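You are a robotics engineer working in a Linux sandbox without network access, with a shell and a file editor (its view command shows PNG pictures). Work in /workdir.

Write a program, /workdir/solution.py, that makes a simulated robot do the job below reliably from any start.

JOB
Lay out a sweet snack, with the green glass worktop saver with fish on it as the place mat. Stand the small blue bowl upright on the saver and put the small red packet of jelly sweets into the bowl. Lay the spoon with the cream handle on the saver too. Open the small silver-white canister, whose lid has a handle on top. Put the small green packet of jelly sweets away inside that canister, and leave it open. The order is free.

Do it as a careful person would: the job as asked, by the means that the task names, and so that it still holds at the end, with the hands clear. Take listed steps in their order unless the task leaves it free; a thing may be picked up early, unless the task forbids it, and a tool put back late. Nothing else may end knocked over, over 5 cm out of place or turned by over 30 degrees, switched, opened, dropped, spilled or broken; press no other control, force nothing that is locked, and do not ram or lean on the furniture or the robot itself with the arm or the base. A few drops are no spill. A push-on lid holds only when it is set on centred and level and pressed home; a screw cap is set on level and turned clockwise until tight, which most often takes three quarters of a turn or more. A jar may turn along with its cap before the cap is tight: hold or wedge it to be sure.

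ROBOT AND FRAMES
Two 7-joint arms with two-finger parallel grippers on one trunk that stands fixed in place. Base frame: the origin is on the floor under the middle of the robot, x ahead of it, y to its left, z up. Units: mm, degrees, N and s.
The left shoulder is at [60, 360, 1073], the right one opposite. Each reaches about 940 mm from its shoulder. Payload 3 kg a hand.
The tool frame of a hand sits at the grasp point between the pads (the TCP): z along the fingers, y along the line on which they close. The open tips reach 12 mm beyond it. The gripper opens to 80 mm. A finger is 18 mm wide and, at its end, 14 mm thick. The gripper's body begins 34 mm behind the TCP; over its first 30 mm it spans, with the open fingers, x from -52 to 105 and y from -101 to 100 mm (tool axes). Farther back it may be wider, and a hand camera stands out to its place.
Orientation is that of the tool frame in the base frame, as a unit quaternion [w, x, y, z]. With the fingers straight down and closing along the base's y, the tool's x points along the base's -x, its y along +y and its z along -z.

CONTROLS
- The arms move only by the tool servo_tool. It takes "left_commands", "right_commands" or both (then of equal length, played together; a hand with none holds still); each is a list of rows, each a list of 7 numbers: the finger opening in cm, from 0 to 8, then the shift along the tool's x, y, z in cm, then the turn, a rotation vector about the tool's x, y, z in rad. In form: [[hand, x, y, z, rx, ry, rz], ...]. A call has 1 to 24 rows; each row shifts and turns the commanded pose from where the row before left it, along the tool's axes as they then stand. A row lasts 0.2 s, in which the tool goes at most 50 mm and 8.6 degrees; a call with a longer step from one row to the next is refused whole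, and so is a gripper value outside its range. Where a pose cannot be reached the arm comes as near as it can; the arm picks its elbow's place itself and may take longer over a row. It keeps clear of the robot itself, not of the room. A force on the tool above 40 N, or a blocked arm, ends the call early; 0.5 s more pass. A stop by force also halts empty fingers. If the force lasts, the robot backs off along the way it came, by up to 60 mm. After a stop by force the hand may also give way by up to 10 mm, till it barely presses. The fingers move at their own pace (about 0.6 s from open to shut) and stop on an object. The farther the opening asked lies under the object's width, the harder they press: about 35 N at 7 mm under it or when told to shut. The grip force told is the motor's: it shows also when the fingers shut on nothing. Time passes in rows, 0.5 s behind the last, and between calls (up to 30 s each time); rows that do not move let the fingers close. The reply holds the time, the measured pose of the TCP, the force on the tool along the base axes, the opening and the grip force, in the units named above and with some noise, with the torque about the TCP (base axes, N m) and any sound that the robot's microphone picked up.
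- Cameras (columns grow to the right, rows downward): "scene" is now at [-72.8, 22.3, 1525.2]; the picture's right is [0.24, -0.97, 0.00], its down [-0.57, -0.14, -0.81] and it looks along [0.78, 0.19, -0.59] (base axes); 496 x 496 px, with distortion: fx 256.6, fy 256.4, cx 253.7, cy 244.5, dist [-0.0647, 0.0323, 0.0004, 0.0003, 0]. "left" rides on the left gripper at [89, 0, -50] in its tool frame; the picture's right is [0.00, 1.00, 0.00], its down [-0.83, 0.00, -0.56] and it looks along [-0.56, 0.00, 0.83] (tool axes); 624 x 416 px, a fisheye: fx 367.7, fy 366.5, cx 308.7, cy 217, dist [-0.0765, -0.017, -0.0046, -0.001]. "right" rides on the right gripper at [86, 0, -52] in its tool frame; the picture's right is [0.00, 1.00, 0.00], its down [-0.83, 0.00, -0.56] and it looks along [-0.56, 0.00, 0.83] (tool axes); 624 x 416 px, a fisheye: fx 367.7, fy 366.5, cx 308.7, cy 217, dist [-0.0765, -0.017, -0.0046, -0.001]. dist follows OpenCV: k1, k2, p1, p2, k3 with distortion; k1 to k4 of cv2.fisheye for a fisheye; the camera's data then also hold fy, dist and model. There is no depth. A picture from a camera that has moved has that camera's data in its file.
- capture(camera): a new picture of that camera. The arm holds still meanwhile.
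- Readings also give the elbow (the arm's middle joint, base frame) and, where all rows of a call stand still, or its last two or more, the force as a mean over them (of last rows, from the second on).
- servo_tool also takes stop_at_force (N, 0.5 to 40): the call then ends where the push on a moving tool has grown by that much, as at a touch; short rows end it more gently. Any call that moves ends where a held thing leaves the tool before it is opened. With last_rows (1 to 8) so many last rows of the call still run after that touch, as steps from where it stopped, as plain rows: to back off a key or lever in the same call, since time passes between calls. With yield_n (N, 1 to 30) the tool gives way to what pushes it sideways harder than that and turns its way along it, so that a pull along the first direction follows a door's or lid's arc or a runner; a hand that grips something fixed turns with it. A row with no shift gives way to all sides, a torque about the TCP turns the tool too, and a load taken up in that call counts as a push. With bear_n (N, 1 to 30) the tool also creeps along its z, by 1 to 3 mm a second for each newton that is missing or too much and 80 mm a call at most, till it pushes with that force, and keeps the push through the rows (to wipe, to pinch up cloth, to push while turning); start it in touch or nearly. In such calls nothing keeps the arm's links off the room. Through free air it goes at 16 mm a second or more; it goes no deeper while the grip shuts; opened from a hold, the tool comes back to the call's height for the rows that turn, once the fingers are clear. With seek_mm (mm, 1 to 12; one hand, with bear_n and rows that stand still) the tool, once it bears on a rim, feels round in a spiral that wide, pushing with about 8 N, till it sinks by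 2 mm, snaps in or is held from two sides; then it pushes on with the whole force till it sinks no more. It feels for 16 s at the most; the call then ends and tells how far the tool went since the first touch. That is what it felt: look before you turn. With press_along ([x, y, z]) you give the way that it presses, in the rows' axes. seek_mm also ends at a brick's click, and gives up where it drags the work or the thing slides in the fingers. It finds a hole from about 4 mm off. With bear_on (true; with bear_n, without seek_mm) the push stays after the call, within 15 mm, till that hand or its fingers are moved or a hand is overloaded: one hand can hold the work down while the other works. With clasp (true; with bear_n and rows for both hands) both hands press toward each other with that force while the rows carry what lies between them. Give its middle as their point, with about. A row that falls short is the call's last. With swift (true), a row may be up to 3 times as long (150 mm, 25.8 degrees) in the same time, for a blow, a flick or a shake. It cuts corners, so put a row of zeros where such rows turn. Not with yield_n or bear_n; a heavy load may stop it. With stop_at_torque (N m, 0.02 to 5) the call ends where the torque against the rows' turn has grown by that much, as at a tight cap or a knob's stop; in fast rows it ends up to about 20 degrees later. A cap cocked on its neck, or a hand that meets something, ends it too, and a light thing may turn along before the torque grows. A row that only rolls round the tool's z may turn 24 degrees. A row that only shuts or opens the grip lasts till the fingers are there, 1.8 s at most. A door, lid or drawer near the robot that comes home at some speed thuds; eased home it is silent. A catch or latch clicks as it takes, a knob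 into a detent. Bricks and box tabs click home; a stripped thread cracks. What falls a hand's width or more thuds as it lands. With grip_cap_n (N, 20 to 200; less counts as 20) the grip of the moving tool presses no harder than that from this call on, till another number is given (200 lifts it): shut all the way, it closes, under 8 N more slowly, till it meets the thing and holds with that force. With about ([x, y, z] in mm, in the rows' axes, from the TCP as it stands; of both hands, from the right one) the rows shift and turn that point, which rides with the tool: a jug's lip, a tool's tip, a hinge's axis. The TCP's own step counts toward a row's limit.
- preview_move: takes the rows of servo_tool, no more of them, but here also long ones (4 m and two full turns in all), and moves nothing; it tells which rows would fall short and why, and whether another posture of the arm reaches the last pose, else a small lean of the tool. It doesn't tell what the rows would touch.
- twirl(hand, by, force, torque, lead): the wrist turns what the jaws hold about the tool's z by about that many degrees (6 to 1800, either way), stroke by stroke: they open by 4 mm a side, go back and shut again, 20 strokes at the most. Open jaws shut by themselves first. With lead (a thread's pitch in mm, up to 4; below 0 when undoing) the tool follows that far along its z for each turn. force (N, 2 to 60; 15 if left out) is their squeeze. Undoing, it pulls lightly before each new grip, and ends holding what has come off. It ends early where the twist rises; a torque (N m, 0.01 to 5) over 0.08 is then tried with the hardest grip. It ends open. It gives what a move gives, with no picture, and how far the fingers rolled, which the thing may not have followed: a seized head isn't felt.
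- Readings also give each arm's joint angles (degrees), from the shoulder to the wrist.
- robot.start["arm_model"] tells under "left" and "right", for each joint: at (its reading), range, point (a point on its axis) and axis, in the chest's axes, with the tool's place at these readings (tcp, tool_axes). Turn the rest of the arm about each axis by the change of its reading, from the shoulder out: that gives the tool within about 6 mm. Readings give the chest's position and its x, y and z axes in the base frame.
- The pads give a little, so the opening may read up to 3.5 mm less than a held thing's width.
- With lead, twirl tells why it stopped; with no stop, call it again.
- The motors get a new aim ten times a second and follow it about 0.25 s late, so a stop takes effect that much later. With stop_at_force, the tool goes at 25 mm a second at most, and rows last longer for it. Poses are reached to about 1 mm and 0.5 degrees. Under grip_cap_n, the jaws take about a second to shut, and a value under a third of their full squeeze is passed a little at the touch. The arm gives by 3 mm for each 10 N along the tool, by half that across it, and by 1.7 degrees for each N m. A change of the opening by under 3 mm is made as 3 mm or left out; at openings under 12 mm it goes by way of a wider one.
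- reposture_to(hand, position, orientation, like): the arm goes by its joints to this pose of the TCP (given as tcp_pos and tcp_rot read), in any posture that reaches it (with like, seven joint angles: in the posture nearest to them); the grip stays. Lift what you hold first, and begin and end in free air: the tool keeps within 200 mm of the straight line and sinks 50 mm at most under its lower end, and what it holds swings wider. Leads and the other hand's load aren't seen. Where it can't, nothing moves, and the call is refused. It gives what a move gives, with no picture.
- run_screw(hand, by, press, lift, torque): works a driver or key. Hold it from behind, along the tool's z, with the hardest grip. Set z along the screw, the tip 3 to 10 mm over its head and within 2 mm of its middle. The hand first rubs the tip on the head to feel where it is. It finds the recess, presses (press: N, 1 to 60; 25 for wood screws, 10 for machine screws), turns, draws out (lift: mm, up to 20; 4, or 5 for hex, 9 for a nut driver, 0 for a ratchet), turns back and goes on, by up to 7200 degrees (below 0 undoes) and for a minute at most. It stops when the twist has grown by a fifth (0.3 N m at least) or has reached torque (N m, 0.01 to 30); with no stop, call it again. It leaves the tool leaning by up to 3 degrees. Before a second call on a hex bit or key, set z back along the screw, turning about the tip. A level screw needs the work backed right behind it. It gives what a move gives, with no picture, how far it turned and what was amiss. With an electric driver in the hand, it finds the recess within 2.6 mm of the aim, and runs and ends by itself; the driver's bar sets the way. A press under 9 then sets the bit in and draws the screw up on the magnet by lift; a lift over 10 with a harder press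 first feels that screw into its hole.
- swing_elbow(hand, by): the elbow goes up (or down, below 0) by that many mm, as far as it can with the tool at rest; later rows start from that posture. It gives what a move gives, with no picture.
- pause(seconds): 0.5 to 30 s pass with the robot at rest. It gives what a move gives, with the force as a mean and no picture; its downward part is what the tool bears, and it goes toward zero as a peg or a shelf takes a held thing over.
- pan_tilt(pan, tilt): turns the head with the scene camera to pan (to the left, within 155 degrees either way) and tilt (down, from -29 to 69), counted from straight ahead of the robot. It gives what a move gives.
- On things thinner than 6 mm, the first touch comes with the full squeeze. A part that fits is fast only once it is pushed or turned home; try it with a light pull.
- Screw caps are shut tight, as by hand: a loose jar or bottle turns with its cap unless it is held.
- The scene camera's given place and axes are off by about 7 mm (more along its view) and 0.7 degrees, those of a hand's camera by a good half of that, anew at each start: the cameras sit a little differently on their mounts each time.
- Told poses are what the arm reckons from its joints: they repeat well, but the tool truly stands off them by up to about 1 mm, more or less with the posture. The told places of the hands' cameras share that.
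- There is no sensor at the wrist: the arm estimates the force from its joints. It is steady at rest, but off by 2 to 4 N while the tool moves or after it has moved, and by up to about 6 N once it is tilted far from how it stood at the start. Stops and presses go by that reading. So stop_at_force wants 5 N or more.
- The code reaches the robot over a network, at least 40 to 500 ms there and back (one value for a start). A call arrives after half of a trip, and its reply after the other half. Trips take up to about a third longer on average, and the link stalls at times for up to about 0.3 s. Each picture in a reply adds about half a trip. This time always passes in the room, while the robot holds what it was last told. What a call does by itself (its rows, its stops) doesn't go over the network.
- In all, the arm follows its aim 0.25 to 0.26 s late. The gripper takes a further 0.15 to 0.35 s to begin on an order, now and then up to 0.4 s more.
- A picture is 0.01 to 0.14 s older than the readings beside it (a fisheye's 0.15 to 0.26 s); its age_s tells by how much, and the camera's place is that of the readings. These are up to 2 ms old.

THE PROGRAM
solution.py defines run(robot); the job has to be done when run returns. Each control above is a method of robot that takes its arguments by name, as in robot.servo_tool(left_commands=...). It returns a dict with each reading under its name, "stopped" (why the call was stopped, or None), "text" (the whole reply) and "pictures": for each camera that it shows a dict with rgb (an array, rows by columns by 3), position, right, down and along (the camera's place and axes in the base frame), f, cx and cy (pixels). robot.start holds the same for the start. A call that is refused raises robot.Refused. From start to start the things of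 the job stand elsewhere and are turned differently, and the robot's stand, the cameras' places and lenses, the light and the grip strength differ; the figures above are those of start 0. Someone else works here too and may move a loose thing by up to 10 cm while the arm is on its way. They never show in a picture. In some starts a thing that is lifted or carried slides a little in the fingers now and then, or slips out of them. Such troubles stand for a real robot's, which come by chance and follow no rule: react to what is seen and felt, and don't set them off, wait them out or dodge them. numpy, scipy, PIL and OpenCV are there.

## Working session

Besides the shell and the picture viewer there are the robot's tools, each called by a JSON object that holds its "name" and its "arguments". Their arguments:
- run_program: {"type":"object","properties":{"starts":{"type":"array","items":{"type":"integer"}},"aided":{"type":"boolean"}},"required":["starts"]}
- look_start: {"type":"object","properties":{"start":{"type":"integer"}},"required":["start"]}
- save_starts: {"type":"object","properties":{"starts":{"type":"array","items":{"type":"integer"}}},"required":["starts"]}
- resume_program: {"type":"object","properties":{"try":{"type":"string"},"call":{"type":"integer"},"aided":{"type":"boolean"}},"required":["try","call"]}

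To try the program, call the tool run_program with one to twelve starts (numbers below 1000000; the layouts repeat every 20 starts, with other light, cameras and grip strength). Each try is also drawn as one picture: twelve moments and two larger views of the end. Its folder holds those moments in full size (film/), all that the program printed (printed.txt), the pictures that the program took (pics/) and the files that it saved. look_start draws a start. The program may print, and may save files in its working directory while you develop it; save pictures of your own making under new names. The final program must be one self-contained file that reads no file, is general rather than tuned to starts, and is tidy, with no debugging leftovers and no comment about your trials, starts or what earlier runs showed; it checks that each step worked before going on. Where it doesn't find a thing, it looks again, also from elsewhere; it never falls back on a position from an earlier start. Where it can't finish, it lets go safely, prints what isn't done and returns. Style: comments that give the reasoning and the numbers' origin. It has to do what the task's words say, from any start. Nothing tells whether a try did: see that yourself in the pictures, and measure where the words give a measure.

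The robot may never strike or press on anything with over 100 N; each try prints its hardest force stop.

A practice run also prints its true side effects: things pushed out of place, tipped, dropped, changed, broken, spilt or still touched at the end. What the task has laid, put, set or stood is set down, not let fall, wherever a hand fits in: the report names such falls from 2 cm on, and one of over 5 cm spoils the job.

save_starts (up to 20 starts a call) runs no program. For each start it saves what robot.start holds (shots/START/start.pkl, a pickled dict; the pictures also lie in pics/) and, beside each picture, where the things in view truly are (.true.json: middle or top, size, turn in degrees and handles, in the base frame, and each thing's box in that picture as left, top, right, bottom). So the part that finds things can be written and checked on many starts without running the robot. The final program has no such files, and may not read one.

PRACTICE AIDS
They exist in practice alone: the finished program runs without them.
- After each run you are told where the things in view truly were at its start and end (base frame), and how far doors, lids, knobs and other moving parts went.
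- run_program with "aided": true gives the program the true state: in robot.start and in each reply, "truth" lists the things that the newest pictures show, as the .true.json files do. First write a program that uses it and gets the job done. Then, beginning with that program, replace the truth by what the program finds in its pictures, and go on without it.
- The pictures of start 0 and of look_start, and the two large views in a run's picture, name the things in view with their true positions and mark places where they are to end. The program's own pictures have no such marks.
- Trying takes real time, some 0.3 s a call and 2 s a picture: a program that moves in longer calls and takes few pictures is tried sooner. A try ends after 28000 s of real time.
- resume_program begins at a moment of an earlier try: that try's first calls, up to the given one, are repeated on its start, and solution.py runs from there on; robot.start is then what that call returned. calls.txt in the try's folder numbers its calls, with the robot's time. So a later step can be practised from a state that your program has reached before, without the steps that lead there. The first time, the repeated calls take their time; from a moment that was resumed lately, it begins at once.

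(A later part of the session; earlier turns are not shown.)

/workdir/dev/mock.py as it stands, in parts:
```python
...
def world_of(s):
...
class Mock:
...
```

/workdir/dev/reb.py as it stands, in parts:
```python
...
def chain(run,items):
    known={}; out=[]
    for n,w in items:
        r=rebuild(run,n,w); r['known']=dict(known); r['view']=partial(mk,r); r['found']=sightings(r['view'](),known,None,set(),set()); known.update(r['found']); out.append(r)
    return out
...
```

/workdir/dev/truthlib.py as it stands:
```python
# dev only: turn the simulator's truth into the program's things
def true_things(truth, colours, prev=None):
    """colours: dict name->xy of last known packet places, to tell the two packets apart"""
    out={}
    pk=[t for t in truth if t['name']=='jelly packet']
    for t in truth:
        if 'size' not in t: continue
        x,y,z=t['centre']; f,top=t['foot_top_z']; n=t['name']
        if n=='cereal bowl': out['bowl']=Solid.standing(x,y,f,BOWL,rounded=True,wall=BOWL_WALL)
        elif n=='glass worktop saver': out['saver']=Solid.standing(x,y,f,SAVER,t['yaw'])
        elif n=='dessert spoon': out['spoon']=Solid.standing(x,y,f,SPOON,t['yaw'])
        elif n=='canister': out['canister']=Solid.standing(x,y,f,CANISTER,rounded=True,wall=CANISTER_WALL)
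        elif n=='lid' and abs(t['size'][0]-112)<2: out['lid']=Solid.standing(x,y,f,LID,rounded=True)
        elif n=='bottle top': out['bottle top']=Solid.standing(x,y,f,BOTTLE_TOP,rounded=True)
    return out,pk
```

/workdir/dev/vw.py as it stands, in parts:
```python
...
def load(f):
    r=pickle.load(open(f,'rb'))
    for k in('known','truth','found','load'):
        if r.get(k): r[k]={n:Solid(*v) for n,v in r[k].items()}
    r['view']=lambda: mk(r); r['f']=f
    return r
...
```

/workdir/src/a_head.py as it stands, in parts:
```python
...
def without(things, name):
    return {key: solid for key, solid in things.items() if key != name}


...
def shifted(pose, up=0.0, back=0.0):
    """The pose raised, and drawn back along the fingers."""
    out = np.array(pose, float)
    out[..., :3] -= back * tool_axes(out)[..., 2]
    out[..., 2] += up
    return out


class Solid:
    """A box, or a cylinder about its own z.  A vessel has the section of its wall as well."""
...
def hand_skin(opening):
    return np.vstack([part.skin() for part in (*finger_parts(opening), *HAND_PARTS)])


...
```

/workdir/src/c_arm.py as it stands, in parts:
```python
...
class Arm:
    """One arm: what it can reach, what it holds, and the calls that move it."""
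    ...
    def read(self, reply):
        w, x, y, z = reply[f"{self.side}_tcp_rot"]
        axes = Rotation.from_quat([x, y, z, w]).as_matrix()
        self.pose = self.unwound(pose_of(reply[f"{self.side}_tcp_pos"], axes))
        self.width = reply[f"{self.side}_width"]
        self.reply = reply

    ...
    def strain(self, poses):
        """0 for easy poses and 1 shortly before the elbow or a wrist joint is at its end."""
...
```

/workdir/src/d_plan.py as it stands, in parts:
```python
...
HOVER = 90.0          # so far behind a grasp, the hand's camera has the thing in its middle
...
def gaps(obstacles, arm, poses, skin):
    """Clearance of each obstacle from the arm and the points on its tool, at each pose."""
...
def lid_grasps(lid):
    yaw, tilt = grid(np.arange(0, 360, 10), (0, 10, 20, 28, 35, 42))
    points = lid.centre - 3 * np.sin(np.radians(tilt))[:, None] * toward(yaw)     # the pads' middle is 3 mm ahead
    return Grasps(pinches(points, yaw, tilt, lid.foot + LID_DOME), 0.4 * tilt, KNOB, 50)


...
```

{"name": "run_program", "arguments": {"starts": [50,51,52,53,54,55,56,57,58,59], "aided": false}}

```text
start 50: the program ran to its end; ended at 286 s after 120 calls; force stops 0; side effects: none; picture: runs/014_start50/film.png
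truly, at the start (base frame, mm): cereal bowl middle [905.0, 279.0, 938.0], turned 0.0 degrees; glass worktop saver middle [690.0, 274.0, 913.0], turned 0.0 degrees; jelly packet middle [661.0, -213.0, 925.0], turned -114.0 degrees; dessert spoon middle [607.0, 1.0, 914.0], turned 4.0 degrees; canister middle [840.0, -43.0, 977.0], turned -129.0 degrees; jelly packet middle [837.0, -167.0, 925.0], turned 173.0 degrees
truly, at the end (base frame, mm): cereal bowl middle [670.0, 217.0, 944.0], turned 2.0 degrees; glass worktop saver middle [690.0, 274.0, 913.0], turned 0.0 degrees; jelly packet middle [669.0, 218.0, 951.0], turned 39.0 degrees; dessert spoon middle [695.0, 361.0, 920.0], turned 1.0 degrees; canister middle [840.0, -43.0, 977.0], turned -129.0 degrees; jelly packet middle [838.0, -44.0, 956.0], turned -109.0 degrees; kettle lid middle [650.0, 692.0, 1135.0], turned to -0.0 degrees (shut 0.0, open 82.0); kitchen scale tare button middle [582.0, -502.0, 938.0], slid to -0.0 (shut 0.0, open 3.0); wipes pack middle [725.0, -455.0, 994.0]; wipes pack middle [700.0, -450.0, 964.0]; electric kettle middle [645.0, 668.0, 1028.0], turned -100.0 degrees; medicine bottle cap middle [833.0, -416.0, 1068.0], turned -50.0 degrees; kettle switch middle [541.0, 655.0, 948.0], turned to 0.0 degrees (shut 0.0, open 14.0); kitchen scale middle [670.0, -457.0, 929.0], turned 0.0 degrees; medicine bottle middle [833.0, -416.0, 996.0], turned -50.0 degrees; kettle base middle [650.0, 695.0, 921.0], turned -100.0 degrees
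truly, parts that move: kettle lid turns from 0 (shut) to 82 (open) degrees: -0 at the start, -0 to -0 on the way, -0 at the end; kettle switch turns from 0 (shut) to 14 (open) degrees: 0 at the start, 0 to 0 on the way, 0 at the end; kitchen scale tare button slides from 0 (shut) to 3 (open) mm: -0 at the start, -0 to -0 on the way, -0 at the end; dishwasher program dial turns from 0 (shut) to 240 (open) degrees: 0 at the start, 0 to 0 on the way, 0 at the end; end cupboard top drawer slides from 0 (shut) to 380 (open) mm: 0 at the start, 0 to 0 on the way, 0 at the end; kitchen roll turns from 0 (shut) to 360 (open) degrees: 0 at the start, 0 to 0 on the way, 0 at the end
Setback: the lid slipped out of the right hand.
Setback: the green packet slipped out of the left hand.
The snack is laid out and the green packet is in the open canister.

start 51: the program ran to its end; ended at 242 s after 100 calls; force stops 0; side effects: none; picture: runs/014_start51/film.png
truly, at the start (base frame, mm): cereal bowl middle [905.0, 306.0, 938.0], turned 0.0 degrees; glass worktop saver middle [690.0, 301.0, 913.0], turned 0.0 degrees; jelly packet middle [717.0, -13.0, 925.0], turned -56.0 degrees; dessert spoon middle [599.0, 11.0, 914.0], turned 90.0 degrees; canister middle [904.0, 41.0, 977.0], turned 104.0 degrees; jelly packet middle [754.0, -192.0, 925.0], turned 7.0 degrees; wipes pack middle [725.0, -355.0, 994.0]; medicine bottle cap middle [833.0, -316.0, 1068.0], turned -50.0 degrees; wipes pack middle [700.0, -350.0, 964.0]; kitchen scale tare button middle [582.0, -402.0, 938.0], slid to -0.0 (shut 0.0, open 3.0); kitchen scale middle [670.0, -357.0, 929.0], turned 0.0 degrees
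truly, at the end (base frame, mm): cereal bowl middle [672.0, 243.0, 944.0], turned 3.0 degrees; glass worktop saver middle [690.0, 301.0, 913.0], turned 0.0 degrees; jelly packet middle [671.0, 244.0, 952.0], turned -60.0 degrees; dessert spoon middle [690.0, 401.0, 920.0], turned 15.0 degrees; canister middle [904.0, 41.0, 977.0], turned 104.0 degrees; jelly packet middle [659.0, 5.0, 952.0], turned 96.0 degrees; kitchen scale tare button middle [582.0, -402.0, 938.0], slid to -0.0 (shut 0.0, open 3.0); wipes pack middle [725.0, -355.0, 994.0]; wipes pack middle [700.0, -350.0, 964.0]; kitchen scale middle [670.0, -357.0, 929.0], turned 0.0 degrees; medicine bottle cap middle [833.0, -316.0, 1068.0], turned -50.0 degrees; electric kettle middle [645.0, 768.0, 1028.0], turned -100.0 degrees; kettle switch middle [541.0, 755.0, 948.0], turned to 0.0 degrees (shut 0.0, open 14.0)
truly, parts that move: kitchen scale tare button slides from 0 (shut) to 3 (open) mm: -0 at the start, -0 to -0 on the way, -0 at the end; kettle lid turns from 0 (shut) to 82 (open) degrees: -0 at the start, -0 to -0 on the way, -0 at the end; kettle switch turns from 0 (shut) to 14 (open) degrees: 0 at the start, 0 to 0 on the way, 0 at the end; dishwasher program dial turns from 0 (shut) to 240 (open) degrees: 0 at the start, 0 to 0 on the way, 0 at the end; end cupboard top drawer slides from 0 (shut) to 380 (open) mm: 0 at the start, 0 to 0 on the way, 0 at the end
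Setback: no hand can get at the lid.
Setback: no hand can get at the lid.
Setback: no hand can get at the lid.
Setback: no hand can get at the lid.
Setback: no hand can get at the lid.
Setback: no hand can get at the lid.
Setback: no hand can get at the lid.
Setback: no hand can get at the lid.
Not done: put the green packet into the canister.
Not done: open the canister.

start 52: the program ran to its end; ended at 434 s after 176 calls; force stops 0; side effects: none; picture: runs/014_start52/film.png
truly, at the start (base frame, mm): cereal bowl middle [905.0, 292.0, 938.0], turned 0.0 degrees; glass worktop saver middle [690.0, 287.0, 913.0], turned 0.0 degrees; jelly packet middle [630.0, -202.0, 925.0], turned -131.0 degrees; dessert spoon middle [620.0, -46.0, 914.0], turned 153.0 degrees; canister middle [814.0, -60.0, 977.0], turned -7.0 degrees; jelly packet middle [814.0, -184.0, 925.0], turned 115.0 degrees; medicine bottle cap middle [833.0, -316.0, 1068.0], turned -50.0 degrees; lid middle [814.0, -60.0, 1053.0], turned -7.0 degrees; wipes pack middle [725.0, -355.0, 994.0]; wipes pack middle [700.0, -350.0, 964.0]; kitchen scale tare button middle [582.0, -402.0, 938.0], slid to -0.0 (shut 0.0, open 3.0); kitchen scale middle [670.0, -357.0, 929.0], turned 0.0 degrees; medicine bottle middle [833.0, -316.0, 996.0], turned -50.0 degrees
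truly, at the end (base frame, mm): cereal bowl middle [674.0, 229.0, 944.0], turned 5.0 degrees; glass worktop saver middle [690.0, 287.0, 913.0], turned 0.0 degrees; jelly packet middle [674.0, 230.0, 953.0], turned -120.0 degrees; dessert spoon middle [690.0, 387.0, 920.0], turned 15.0 degrees; canister middle [814.0, -60.0, 977.0], turned -7.0 degrees; jelly packet middle [817.0, -59.0, 956.0], turned 17.0 degrees; kitchen scale tare button middle [582.0, -402.0, 938.0], slid to -0.0 (shut 0.0, open 3.0); wipes pack middle [725.0, -355.0, 994.0]; kettle lid middle [650.0, 792.0, 1135.0], turned to -0.0 degrees (shut 0.0, open 82.0); wipes pack middle [700.0, -350.0, 964.0]; kitchen scale middle [670.0, -357.0, 929.0], turned 0.0 degrees; medicine bottle cap middle [833.0, -316.0, 1068.0], turned -50.0 degrees; electric kettle middle [645.0, 768.0, 1028.0], turned -100.0 degrees; kettle switch middle [541.0, 755.0, 948.0], turned to 0.0 degrees (shut 0.0, open 14.0)
truly, parts that move: kitchen scale tare button slides from 0 (shut) to 3 (open) mm: -0 at the start, -0 to -0 on the way, -0 at the end; kettle lid turns from 0 (shut) to 82 (open) degrees: -0 at the start, -0 to -0 on the way, -0 at the end; kettle switch turns from 0 (shut) to 14 (open) degrees: 0 at the start, 0 to 0 on the way, 0 at the end; end cupboard top drawer slides from 0 (shut) to 380 (open) mm: 0 at the start, 0 to 0 on the way, 0 at the end; dishwasher program dial turns from 0 (shut) to 240 (open) degrees: 0 at the start, 0 to 0 on the way, 0 at the end
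Setback: the left hand did not get hold of the spoon.
Setback: the spoon slipped out of the left hand.
Setback: the spoon slipped out of the left hand.
Setback: the red packet slipped out of the right hand.
The snack is laid out and the green packet is in the open canister.

start 53: the program ran to its end; ended at 259 s after 116 calls; force stops 0; side effects: none; picture: runs/014_start53/film.png
truly, at the start (base frame, mm): cereal bowl middle [905.0, 389.0, 938.0], turned 0.0 degrees; glass worktop saver middle [690.0, 384.0, 913.0], turned 0.0 degrees; jelly packet middle [745.0, 55.0, 925.0], turned -106.0 degrees; dessert spoon middle [613.0, 1.0, 914.0], turned -112.0 degrees; canister middle [883.0, -6.0, 977.0], turned 117.0 degrees; jelly packet middle [596.0, -236.0, 925.0], turned 5.0 degrees
truly, at the end (base frame, mm): cereal bowl middle [668.0, 324.0, 944.0], turned 15.0 degrees; glass worktop saver middle [690.0, 384.0, 913.0], turned 0.0 degrees; jelly packet middle [667.0, 323.0, 952.0], turned -100.0 degrees; dessert spoon middle [692.0, 484.0, 920.0], turned 0.0 degrees; canister middle [883.0, -6.0, 977.0], turned 117.0 degrees; jelly packet middle [887.0, -4.0, 956.0], turned -56.0 degrees; kettle lid middle [650.0, 742.0, 1135.0], turned to -0.0 degrees (shut 0.0, open 82.0); kitchen scale tare button middle [582.0, -452.0, 938.0], slid to -0.0 (shut 0.0, open 3.0); wipes pack middle [725.0, -405.0, 994.0]; wipes pack middle [700.0, -400.0, 964.0]; medicine bottle cap middle [833.0, -366.0, 1068.0], turned -50.0 degrees; kitchen scale middle [670.0, -407.0, 929.0], turned 0.0 degrees; electric kettle middle [645.0, 718.0, 1028.0], turned -100.0 degrees; kettle switch middle [541.0, 705.0, 948.0], turned to 0.0 degrees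 (shut 0.0, open 14.0); medicine bottle middle [833.0, -366.0, 996.0], turned -50.0 degrees
truly, parts that move: kettle lid turns from 0 (shut) to 82 (open) degrees: -0 at the start, -0 to -0 on the way, -0 at the end; kettle switch turns from 0 (shut) to 14 (open) degrees: 0 at the start, 0 to 0 on the way, 0 at the end; kitchen scale tare button slides from 0 (shut) to 3 (open) mm: -0 at the start, -0 to -0 on the way, -0 at the end; dishwasher program dial turns from 0 (shut) to 240 (open) degrees: 0 at the start, 0 to 0 on the way, 0 at the end; end cupboard top drawer slides from 0 (shut) to 380 (open) mm: 0 at the start, 0 to 0 on the way, 0 at the end
Setback: the green packet slipped out of the left hand.
The snack is laid out and the green packet is in the open canister.

start 54: the program ran to its end; ended at 314 s after 130 calls; force stops 0; side effects: none; picture: runs/014_start54/film.png
truly, at the start (base frame, mm): cereal bowl middle [905.0, 309.0, 938.0], turned 0.0 degrees; glass worktop saver middle [690.0, 304.0, 913.0], turned 0.0 degrees; jelly packet middle [850.0, -107.0, 925.0], turned -166.0 degrees; dessert spoon middle [582.0, -47.0, 914.0], turned 95.0 degrees; canister middle [804.0, 6.0, 977.0], turned 4.0 degrees; jelly packet middle [720.0, -123.0, 925.0], turned -144.0 degrees; lid middle [804.0, 6.0, 1053.0], turned 4.0 degrees; wipes pack middle [725.0, -355.0, 994.0]
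truly, at the end (base frame, mm): cereal bowl middle [672.0, 246.0, 944.0], turned 0.0 degrees; glass worktop saver middle [690.0, 304.0, 913.0], turned 0.0 degrees; jelly packet middle [672.0, 246.0, 953.0], turned -160.0 degrees; dessert spoon middle [692.0, 406.0, 920.0], turned 15.0 degrees; canister middle [804.0, 6.0, 977.0], turned 4.0 degrees; jelly packet middle [809.0, 5.0, 956.0], turned 48.0 degrees; kitchen scale tare button middle [582.0, -402.0, 938.0], slid to -0.0 (shut 0.0, open 3.0); wipes pack middle [725.0, -355.0, 994.0]; kettle lid middle [650.0, 792.0, 1135.0], turned to -0.0 degrees (shut 0.0, open 82.0); wipes pack middle [700.0, -350.0, 964.0]; kitchen scale middle [670.0, -357.0, 929.0], turned 0.0 degrees; medicine bottle cap middle [833.0, -316.0, 1068.0], turned -50.0 degrees; electric kettle middle [645.0, 768.0, 1028.0], turned -100.0 degrees; kettle switch middle [541.0, 755.0, 948.0], turned to 0.0 degrees (shut 0.0, open 14.0)
truly, parts that move: kettle lid turns from 0 (shut) to 82 (open) degrees: -0 at the start, -0 to -0 on the way, -0 at the end; kettle switch turns from 0 (shut) to 14 (open) degrees: 0 at the start, 0 to 0 on the way, 0 at the end; kitchen scale tare button slides from 0 (shut) to 3 (open) mm: -0 at the start, -0 to -0 on the way, -0 at the end; end cupboard top drawer slides from 0 (shut) to 380 (open) mm: 0 at the start, 0 to 0 on the way, 0 at the end; dishwasher program dial turns from 0 (shut) to 240 (open) degrees: 0 at the start, 0 to 0 on the way, 0 at the end
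The snack is laid out and the green packet is in the open canister.

start 55: the program ran to its end; ended at 339 s after 134 calls; force stops 0; side effects: none; picture: runs/014_start55/film.png
truly, at the start (base frame, mm): cereal bowl middle [905.0, 397.0, 938.0], turned 0.0 degrees; glass worktop saver middle [644.0, 423.0, 913.0], turned 2.0 degrees; jelly packet middle [782.0, -78.0, 925.0], turned -102.0 degrees; dessert spoon middle [599.0, 102.0, 914.0], turned 90.0 degrees; canister middle [871.0, 71.0, 977.0], turned -90.0 degrees; jelly packet middle [783.0, -192.0, 925.0], turned -143.0 degrees; bottle top middle [760.0, 257.0, 931.0], turned 2.0 degrees
truly, at the end (base frame, mm): cereal bowl middle [622.0, 371.0, 944.0], turned 54.0 degrees; glass worktop saver middle [644.0, 423.0, 913.0], turned 2.0 degrees; jelly packet middle [622.0, 371.0, 952.0], turned -100.0 degrees; dessert spoon middle [635.0, 527.0, 920.0], turned 18.0 degrees; canister middle [871.0, 73.0, 977.0], turned -90.0 degrees; jelly packet middle [876.0, 71.0, 956.0], turned -27.0 degrees; kitchen scale tare button middle [582.0, -402.0, 938.0], slid to -0.0 (shut 0.0, open 3.0); wipes pack middle [725.0, -355.0, 994.0]; kettle lid middle [650.0, 792.0, 1135.0], turned to -0.0 degrees (shut 0.0, open 82.0); wipes pack middle [700.0, -350.0, 964.0]; kitchen scale middle [670.0, -357.0, 929.0], turned 0.0 degrees; medicine bottle cap middle [833.0, -316.0, 1068.0], turned -50.0 degrees; electric kettle middle [645.0, 768.0, 1028.0], turned -100.0 degrees; kettle switch middle [541.0, 755.0, 948.0], turned to 0.0 degrees (shut 0.0, open 14.0)
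truly, parts that move: kettle lid turns from 0 (shut) to 82 (open) degrees: -0 at the start, -0 to -0 on the way, -0 at the end; kettle switch turns from 0 (shut) to 14 (open) degrees: 0 at the start, 0 to 0 on the way, 0 at the end; kitchen scale tare button slides from 0 (shut) to 3 (open) mm: -0 at the start, -0 to -0 on the way, -0 at the end; dishwasher program dial turns from 0 (shut) to 240 (open) degrees: 0 at the start, 0 to 0 on the way, 0 at the end; end cupboard top drawer slides from 0 (shut) to 380 (open) mm: 0 at the start, 0 to 0 on the way, 0 at the end
The snack is laid out and the green packet is in the open canister.

start 56: the program ran to its end; ended at 301 s after 128 calls; force stops 0; side effects: none; picture: runs/014_start56/film.png
truly, at the start (base frame, mm): cereal bowl middle [955.0, 317.0, 938.0], turned 0.0 degrees; glass worktop saver middle [740.0, 312.0, 913.0], turned 0.0 degrees; jelly packet middle [741.0, -284.0, 925.0], turned 168.0 degrees; dessert spoon middle [717.0, 4.0, 914.0], turned -118.0 degrees; canister middle [809.0, -166.0, 977.0], turned 93.0 degrees; jelly packet middle [628.0, -171.0, 925.0], turned -147.0 degrees; lid middle [809.0, -166.0, 1053.0], turned 93.0 degrees
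truly, at the end (base frame, mm): cereal bowl middle [722.0, 253.0, 944.0], turned 2.0 degrees; glass worktop saver middle [740.0, 312.0, 913.0], turned 0.0 degrees; jelly packet middle [722.0, 252.0, 951.0], turned -179.0 degrees; dessert spoon middle [740.0, 412.0, 920.0], turned 0.0 degrees; canister middle [809.0, -166.0, 977.0], turned 93.0 degrees; jelly packet middle [813.0, -167.0, 956.0], turned 99.0 degrees; kettle lid middle [700.0, 692.0, 1135.0], turned to -0.0 degrees (shut 0.0, open 82.0); kitchen scale tare button middle [632.0, -502.0, 938.0], slid to -0.0 (shut 0.0, open 3.0); wipes pack middle [775.0, -455.0, 994.0]; electric kettle middle [695.0, 668.0, 1028.0], turned -100.0 degrees; kettle switch middle [591.0, 655.0, 948.0], turned to 0.0 degrees (shut 0.0, open 14.0); wipes pack middle [750.0, -450.0, 964.0]; kitchen scale middle [720.0, -457.0, 929.0], turned 0.0 degrees; medicine bottle cap middle [883.0, -416.0, 1068.0], turned -50.0 degrees
truly, parts that move: kettle lid turns from 0 (shut) to 82 (open) degrees: -0 at the start, -0 to -0 on the way, -0 at the end; kettle switch turns from 0 (shut) to 14 (open) degrees: 0 at the start, 0 to 0 on the way, 0 at the end; kitchen scale tare button slides from 0 (shut) to 3 (open) mm: -0 at the start, -0 to -0 on the way, -0 at the end; dishwasher program dial turns from 0 (shut) to 240 (open) degrees: 0 at the start, 0 to 0 on the way, 0 at the end; end cupboard top drawer slides from 0 (shut) to 380 (open) mm: 0 at the start, 0 to 0 on the way, 0 at the end; kitchen roll turns from 0 (shut) to 360 (open) degrees: 0 at the start, 0 to 0 on the way, 0 at the end
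The snack is laid out and the green packet is in the open canister.

start 57: the program ran to its end; ended at 298 s after 126 calls; force stops 0; side effects: none; picture: runs/014_start57/film.png
truly, at the start (base frame, mm): cereal bowl middle [858.0, 290.0, 938.0], turned 0.0 degrees; glass worktop saver middle [643.0, 285.0, 913.0], turned 0.0 degrees; jelly packet middle [625.0, -265.0, 925.0], turned 43.0 degrees; dessert spoon middle [553.0, -5.0, 914.0], turned 90.0 degrees; canister middle [763.0, -77.0, 977.0], turned -176.0 degrees; jelly packet middle [761.0, -205.0, 925.0], turned -16.0 degrees; lid middle [763.0, -77.0, 1053.0], turned -176.0 degrees
truly, at the end (base frame, mm): cereal bowl middle [623.0, 232.0, 944.0], turned 30.0 degrees; glass worktop saver middle [643.0, 285.0, 913.0], turned 0.0 degrees; jelly packet middle [623.0, 233.0, 953.0], turned -167.0 degrees; dessert spoon middle [647.0, 393.0, 920.0], turned 15.0 degrees; canister middle [763.0, -76.0, 977.0], turned -176.0 degrees; jelly packet middle [761.0, -79.0, 956.0], turned -23.0 degrees; kettle lid middle [650.0, 742.0, 1135.0], turned to -0.0 degrees (shut 0.0, open 82.0); kitchen scale tare button middle [582.0, -452.0, 938.0], slid to -0.0 (shut 0.0, open 3.0); wipes pack middle [725.0, -405.0, 994.0]; wipes pack middle [700.0, -400.0, 964.0]; kitchen scale middle [670.0, -407.0, 929.0], turned 0.0 degrees; medicine bottle cap middle [833.0, -366.0, 1068.0], turned -50.0 degrees; electric kettle middle [645.0, 718.0, 1028.0], turned -100.0 degrees; kettle switch middle [541.0, 705.0, 948.0], turned to 0.0 degrees (shut 0.0, open 14.0); medicine bottle middle [833.0, -366.0, 996.0], turned -50.0 degrees
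truly, parts that move: kettle lid turns from 0 (shut) to 82 (open) degrees: -0 at the start, -0 to -0 on the way, -0 at the end; kettle switch turns from 0 (shut) to 14 (open) degrees: 0 at the start, 0 to 0 on the way, 0 at the end; kitchen scale tare button slides from 0 (shut) to 3 (open) mm: -0 at the start, -0 to -0 on the way, -0 at the end; dishwasher program dial turns from 0 (shut) to 240 (open) degrees: 0 at the start, 0 to 0 on the way, 0 at the end; end cupboard top drawer slides from 0 (shut) to 380 (open) mm: 0 at the start, 0 to 0 on the way, 0 at the end
The snack is laid out and the green packet is in the open canister.

start 58: the program ran to its end; ended at 303 s after 134 calls; force stops 0; side effects: none; picture: runs/014_start58/film.png
truly, at the start (base frame, mm): cereal bowl middle [905.0, 332.0, 938.0], turned 0.0 degrees; glass worktop saver middle [690.0, 327.0, 913.0], turned 0.0 degrees; jelly packet middle [743.0, 25.0, 925.0], turned -94.0 degrees; dessert spoon middle [599.0, 37.0, 914.0], turned 90.0 degrees; canister middle [850.0, -28.0, 977.0], turned -9.0 degrees; jelly packet middle [634.0, -180.0, 925.0], turned 23.0 degrees
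truly, at the end (base frame, mm): cereal bowl middle [670.0, 273.0, 944.0], turned 22.0 degrees; glass worktop saver middle [690.0, 327.0, 913.0], turned 0.0 degrees; jelly packet middle [668.0, 273.0, 951.0], turned -87.0 degrees; dessert spoon middle [688.0, 427.0, 920.0], turned 15.0 degrees; canister middle [850.0, -29.0, 977.0], turned -9.0 degrees; jelly packet middle [857.0, -29.0, 956.0], turned -144.0 degrees; kettle lid middle [650.0, 742.0, 1135.0], turned to -0.0 degrees (shut 0.0, open 82.0); kitchen scale tare button middle [582.0, -452.0, 938.0], slid to -0.0 (shut 0.0, open 3.0); wipes pack middle [725.0, -405.0, 994.0]; wipes pack middle [700.0, -400.0, 964.0]; medicine bottle cap middle [833.0, -366.0, 1068.0], turned -50.0 degrees; kitchen scale middle [670.0, -407.0, 929.0], turned 0.0 degrees; electric kettle middle [645.0, 718.0, 1028.0], turned -100.0 degrees; kettle switch middle [541.0, 705.0, 948.0], turned to 0.0 degrees (shut 0.0, open 14.0); medicine bottle middle [833.0, -366.0, 996.0], turned -50.0 degrees
truly, parts that move: kettle lid turns from 0 (shut) to 82 (open) degrees: -0 at the start, -0 to -0 on the way, -0 at the end; kettle switch turns from 0 (shut) to 14 (open) degrees: 0 at the start, 0 to 0 on the way, 0 at the end; kitchen scale tare button slides from 0 (shut) to 3 (open) mm: -0 at the start, -0 to -0 on the way, -0 at the end; dishwasher program dial turns from 0 (shut) to 240 (open) degrees: 0 at the start, 0 to 0 on the way, 0 at the end; end cupboard top drawer slides from 0 (shut) to 380 (open) mm: 0 at the start, 0 to 0 on the way, 0 at the end
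Setback: there is no room for the red packet.
Setback: the left hand did not get hold of the red packet.
Setback: the left hand did not get hold of the red packet.
The snack is laid out and the green packet is in the open canister.

start 59: the program ran to its end; ended at 276 s after 118 calls; force stops 0; side effects: none; picture: runs/014_start59/film.png
truly, at the start (base frame, mm): cereal bowl middle [905.0, 335.0, 938.0], turned 0.0 degrees; glass worktop saver middle [690.0, 330.0, 913.0], turned 0.0 degrees; jelly packet middle [601.0, -235.0, 925.0], turned -114.0 degrees; dessert spoon middle [633.0, 96.0, 914.0], turned 4.0 degrees; canister middle [855.0, 14.0, 977.0], turned 162.0 degrees; jelly packet middle [768.0, -114.0, 925.0], turned 33.0 degrees; medicine bottle cap middle [833.0, -366.0, 1068.0], turned -50.0 degrees; wipes pack middle [725.0, -405.0, 994.0]; wipes pack middle [700.0, -400.0, 964.0]; lid middle [855.0, 14.0, 1053.0], turned 162.0 degrees; kitchen scale middle [670.0, -407.0, 929.0], turned 0.0 degrees; kitchen scale tare button middle [582.0, -452.0, 938.0], slid to -0.0 (shut 0.0, open 3.0)
truly, at the end (base frame, mm): cereal bowl middle [674.0, 277.0, 944.0], turned 22.0 degrees; glass worktop saver middle [690.0, 330.0, 913.0], turned 0.0 degrees; jelly packet middle [675.0, 276.0, 952.0], turned -110.0 degrees; dessert spoon middle [692.0, 430.0, 920.0], turned 15.0 degrees; canister middle [856.0, 15.0, 977.0], turned 162.0 degrees; jelly packet middle [860.0, 13.0, 956.0], turned 38.0 degrees; kettle lid middle [650.0, 742.0, 1135.0], turned to -0.0 degrees (shut 0.0, open 82.0); kitchen scale tare button middle [582.0, -452.0, 938.0], slid to -0.0 (shut 0.0, open 3.0); wipes pack middle [725.0, -405.0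, 994.0]; wipes pack middle [700.0, -400.0, 964.0]; kitchen scale middle [670.0, -407.0, 929.0], turned 0.0 degrees; medicine bottle cap middle [833.0, -366.0, 1068.0], turned -50.0 degrees; electric kettle middle [645.0, 718.0, 1028.0], turned -100.0 degrees; kettle switch middle [541.0, 705.0, 948.0], turned to 0.0 degrees (shut 0.0, open 14.0); medicine bottle middle [833.0, -366.0, 996.0], turned -50.0 degrees
truly, parts that move: kitchen scale tare button slides from 0 (shut) to 3 (open) mm: -0 at the start, -0 to -0 on the way, -0 at the end; kettle lid turns from 0 (shut) to 82 (open) degrees: -0 at the start, -0 to -0 on the way, -0 at the end; kettle switch turns from 0 (shut) to 14 (open) degrees: 0 at the start, 0 to 0 on the way, 0 at the end; dishwasher program dial turns from 0 (shut) to 240 (open) degrees: 0 at the start, 0 to 0 on the way, 0 at the end; kitchen roll turns from 0 (shut) to 360 (open) degrees: 0 at the start, 0 to 0 on the way, 0 at the end; end cupboard top drawer slides from 0 (shut) to 380 (open) mm: 0 at the start, 0 to 0 on the way, 0 at the end
Setback: the spoon slipped out of the left hand.
The snack is laid out and the green packet is in the open canister.
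```

View /workdir/runs/014_start51/film.png

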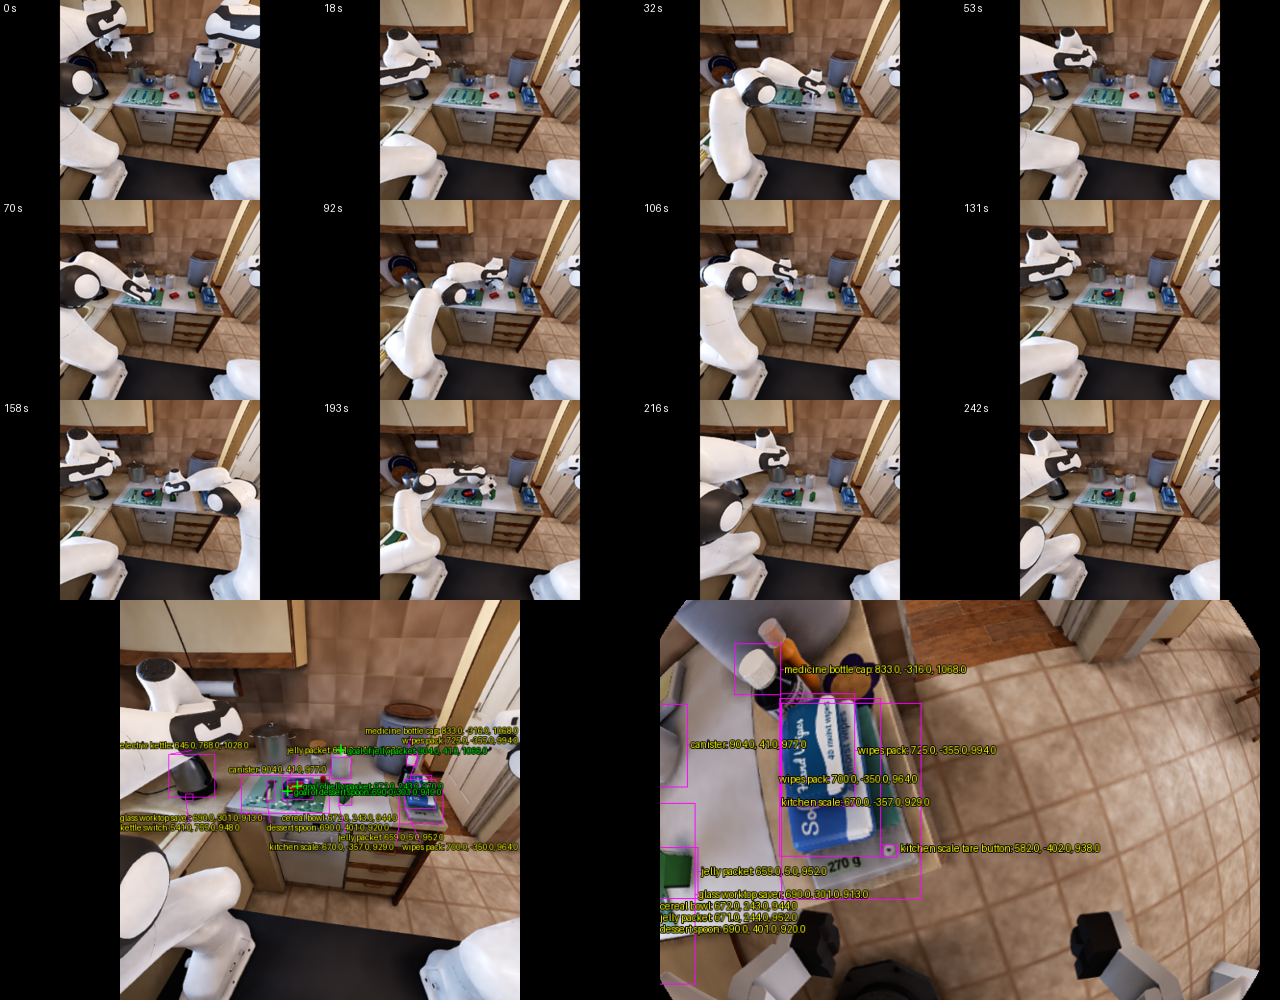

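```bash
cd /workdir && cat dev/reb.py; ls runs/014_start51 runs/014_start51/pics | head -80; tail -30 runs/014_start51/calls.txt | cut -c1-200
```

```text
exec(open('/workdir/dev/vw.py').read().split("if __name__")[0])
def pic_of(f):
    p=json.load(open(f[:-4]+'.json')); p={k:np.array(v) if isinstance(v,list) else v for k,v in p.items()}; p['rgb']=cv2.imread(f)[...,::-1].copy(); return p
def rebuild(run,n,width=80):
    f=glob.glob(f'/workdir/runs/{run}/pics/{n:03d}_*.png')[0]; side=f[:-4].split('_')[-1]; p=pic_of(f); p0=pic_of(f'/workdir/runs/{run}/pics/000_{side}.png')
    ax=lambda p:np.array([p['right'],p['down'],p['along']]).T
    R0=np.diag([-1.,1,-1]); mount=R0.T@ax(p0); off=np.array([89,0,-50.]) if side=='left' else np.array([86,0,-52.])
    pose0=np.array([*(p0['position']-R0@off),180,0,0]); shift=mounting_error(p0,pose0,80)
    R=Rotation.from_matrix(ax(p)@mount.T).as_matrix(); yaw,pitch,roll=Rotation.from_matrix(R@DOWN).as_euler('ZYX',degrees=True)
    pose=np.array([*(p['position']-R@off),yaw,-pitch,roll])
    return dict(pic=p,pose=pose,width=width,shift=shift,held=None,truth=None,lost=set())
def chain(run,items):
    known={}; out=[]
    for n,w in items:
        r=rebuild(run,n,w); r['known']=dict(known); r['view']=partial(mk,r); r['found']=sightings(r['view'](),known,None,set(),set()); known.update(r['found']); out.append(r)
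    return out
def keep(r,name):
    dump=lambda d:{n:(o.centre,o.size,o.axes,o.rounded,o.wall) for n,o in d.items()}
    q={k:v for k,v in r.items() if k!='view'}; q['known']=dump(r['known']); q['found']=dump(r['found']); pickle.dump(q,open(f'/workdir/dev/cases/{name}.pkl','wb'))
runs/014_start51:
calls.txt
film
film.png
pics
printed.txt
solution.py

runs/014_start51/pics:
000_left.json
000_left.png
000_right.json
000_right.png
000_scene.json
000_scene.png
006_right.json
006_right.png
010_left.json
010_left.png
014_left.json
014_left.png
021_left.json
021_left.png
030_left.json
030_left.png
034_left.json
034_left.png
041_left.json
041_left.png
050_left.json
050_left.png
054_left.json
054_left.png
061_left.json
061_left.png
071_left.json
071_left.png
075_right.json
075_right.png
082_right.json
082_right.png
090_right.json
090_right.png
095_left.json
095_left.png
103_left.json
103_left.png
111_left.json
111_left.png
113_left.json
113_left.png
116_left.json
116_left.png
118_left.json
118_left.png
120_left.json
120_left.png
123_left.json
123_left.png
125_left.json
125_left.png
127_left.json
127_left.png
71 175.4 s servo_tool
72 175.7 s capture
73 180.2 s servo_tool
74 183.0 s servo_tool
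75 185.3 s servo_tool
76 188.2 s servo_tool
77 193.4 s servo_tool
78 193.7 s capture
79 196.4 s servo_tool
80 199.8 s servo_tool
81 201.2 s servo_tool
82 203.2 s servo_tool
83 204.6 s servo_tool
84 208.6 s servo_tool
85 208.8 s capture
86 211.8 s servo_tool
87 212.0 s capture
88 215.9 s servo_tool
89 216.2 s capture
90 220.3 s servo_tool
91 220.6 s capture
92 224.6 s servo_tool
93 224.8 s capture
94 228.7 s servo_tool
95 229.0 s capture
96 232.7 s servo_tool
97 233.0 s capture
98 237.0 s servo_tool
99 237.2 s capture
100 242.1 s servo_tool
```

```bash
cd /workdir && cat > /tmp/r51.py <<'EOF'
exec(open('/workdir/dev/reb.py').read())
np.set_printoptions(suppress=True,linewidth=200,legacy='1.25')
rs=chain('014_start51',[(6,80),(10,80),(71,68),(75,80),(90,80),(111,80),(113,80),(116,80),(118,80)])
for r in rs:
    print(r['pose'].round(),{n:o.centre.round().astype(int).tolist() for n,o in r['found'].items() if n in('lid','canister','jar','green packet','bottle top')})
things={**rs[-1]['known'],**rs[-1]['found']}
pickle.dump({n:(o.centre,o.size,o.axes,o.rounded,o.wall) for n,o in things.items()},open('/tmp/t51.pkl','wb'))
EOF
python3 /tmp/r51.py
cat > /tmp/r51b.py <<'EOF'
exec(open('/workdir/dev/mock.py').read().split("if __name__=='__main__':\n    np.set")[0])
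np.set_printoptions(suppress=True,linewidth=200,legacy='1.25')
m=Mock(11); arms=[Arm(m,'left'),Arm(m,'right')]
th={n:Solid(*v) for n,v in pickle.load(open('/tmp/t51.pkl','rb')).items()}
print(th['lid'].centre, th['jar'].centre)
for lab,w in (('seen',th),('true',m.w)):
  g=lid_grasps(w['lid'])
  for arm in arms:
    hov=shifted(g.poses,back=HOVER); st=np.max([arm.strain(e) for e in (shifted(g.poses,up=25),hov,g.poses)],0)
    o=np.argsort(st)[:5]
    for i in o:
        gp=gaps(without(w,'lid'),arm,g.poses[i:i+1],hand_skin(50))[0]
        print(lab,arm.side,g.poses[i].round(),st[i].round(2),{n:round(x,1) for n,x in zip(without(w,'lid'),gp) if x<25})
for s in range(20):
    w=world_of(s); g=lid_grasps(w['lid']); print(s,w['lid'].centre,[round(np.max([arm.strain(e) for e in (shifted(g.poses,up=25),shifted(g.poses,back=HOVER),g.poses)],0).min(),2) for arm in arms])
EOF
python3 /tmp/r51b.py
```

```text
[ 631.  -91. 1280.    1.   43.   -0.] {'jar': [993, 189, 985], 'green packet': [755, -191, 925], 'bottle top': [804, 132, 931], 'lid': [907, 40, 1053], 'canister': [907, 40, 978]}
[ 658.  280. 1281.    8.   42.    0.] {'jar': [984, 185, 985], 'green packet': [751, -195, 925], 'bottle top': [799, 131, 931], 'lid': [903, 39, 1053], 'canister': [903, 39, 978]}
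[ 617.  245. 1280.    6.   43.   -0.] {'green packet': [751, -193, 925], 'bottle top': [798, 132, 931], 'lid': [902, 39, 1053], 'canister': [902, 39, 978]}
[ 763. -187. 1018.   -1.   12.   -0.] {'green packet': [756, -192, 925]}
[ 630.    6. 1280.    5.   42.   -0.] {'bottle top': [803, 132, 931], 'lid': [906, 40, 1053], 'canister': [906, 40, 978]}
[ 605.    4. 1280.   -5.   42.    0.] {'bottle top': [798, 131, 931], 'lid': [903, 40, 1053], 'canister': [903, 40, 978]}
[ 698.   39. 1280.   -1.   42.   -0.] {'jar': [986, 187, 985], 'bottle top': [799, 132, 931], 'lid': [903, 41, 1053], 'canister': [903, 41, 978]}
[ 639.  302. 1281.   10.   42.   -0.] {'jar': [984, 185, 985], 'bottle top': [798, 131, 931], 'lid': [902, 39, 1053], 'canister': [902, 39, 978]}
[ 698.   39. 1280.   -1.   42.   -0.] {'jar': [985, 186, 985], 'bottle top': [799, 131, 931], 'lid': [903, 40, 1053], 'canister': [903, 40, 978]}
[ 902.57016754   40.24273682 1053.        ] [984.94759333 185.75832301 985.        ]
seen left [ 901.   41. 1074.  340.   42.    0.] 0.88 {'canister': 18.2}
seen left [ 901.   41. 1074.  330.   42.    0.] 0.91 {'canister': 18.2}
seen left [ 901.   41. 1074.  350.   42.    0.] 0.92 {'canister': 18.2}
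seen left [ 901.   40. 1074.    0.   42.    0.] 1.03 {'canister': 18.2}
seen left [ 901.   40. 1074.   10.   42.    0.] 1.21 {'canister': 18.2}
seen right [ 901.   39. 1074.   30.   42.    0.] 1.49 {'canister': 18.2}
seen right [ 901.   40. 1074.   20.   42.    0.] 1.49 {'canister': 18.2}
seen right [ 901.   39. 1074.   40.   42.    0.] 1.55 {'canister': 18.2}
seen right [ 901.   40. 1074.   10.   42.    0.] 1.56 {'canister': 18.2}
seen right [ 901.   39. 1074.   50.   42.    0.] 1.68 {'canister': 18.2}
true left [ 902.   42. 1074.  340.   42.    0.] 0.9 {'canister': 18.2}
true left [ 902.   42. 1074.  330.   42.    0.] 0.93 {'canister': 18.2}
true left [ 902.   41. 1074.  350.   42.    0.] 0.94 {'canister': 18.2}
true left [ 902.   41. 1074.    0.   42.    0.] 1.05 {'canister': 18.2}
true left [ 902.   41. 1074.   10.   42.    0.] 1.23 {'canister': 18.2}
true right [ 902.   40. 1074.   30.   42.    0.] 1.52 {'canister': 18.2}
true right [ 902.   40. 1074.   20.   42.    0.] 1.52 {'canister': 18.2}
true right [ 902.   40. 1074.   40.   42.    0.] 1.58 {'canister': 18.2}
true right [ 902.   41. 1074.   10.   42.    0.] 1.59 {'canister': 18.2}
true right [ 903.   39. 1074.   50.   42.    0.] 1.71 {'canister': 18.2}
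0 [ 810.  -55. 1053.] [0.07, 0.0]
1 [ 891.  -90. 1053.] [1.71, 0.38]
2 [ 826.   -1. 1053.] [0.0, 0.0]
3 [ 924. -101. 1053.] [2.36, 0.9]
4 [ 796. -173. 1053.] [1.03, 0.0]
5 [ 899.  -62. 1053.] [1.6, 0.67]
6 [ 726.   16. 1053.] [0.0, 0.0]
7 [ 811. -184. 1053.] [1.38, 0.0]
8 [ 888.  -43. 1053.] [1.26, 0.6]
9 [ 762.   39. 1053.] [0.0, 0.0]
10 [ 840.  -43. 1053.] [0.46, 0.0]
11 [ 904.   41. 1053.] [0.9, 1.52]
12 [ 814.  -60. 1053.] [0.19, 0.0]
13 [ 883.   -6. 1053.] [0.88, 0.78]
14 [ 804.    6. 1053.] [0.0, 0.0]
15 [ 871.   71. 1053.] [0.15, 1.21]
16 [ 809. -166. 1053.] [1.15, 0.0]
17 [ 763.  -77. 1053.] [0.0, 0.0]
18 [ 850.  -28. 1053.] [0.49, 0.1]
19 [ 855.   14. 1053.] [0.24, 0.46]
```

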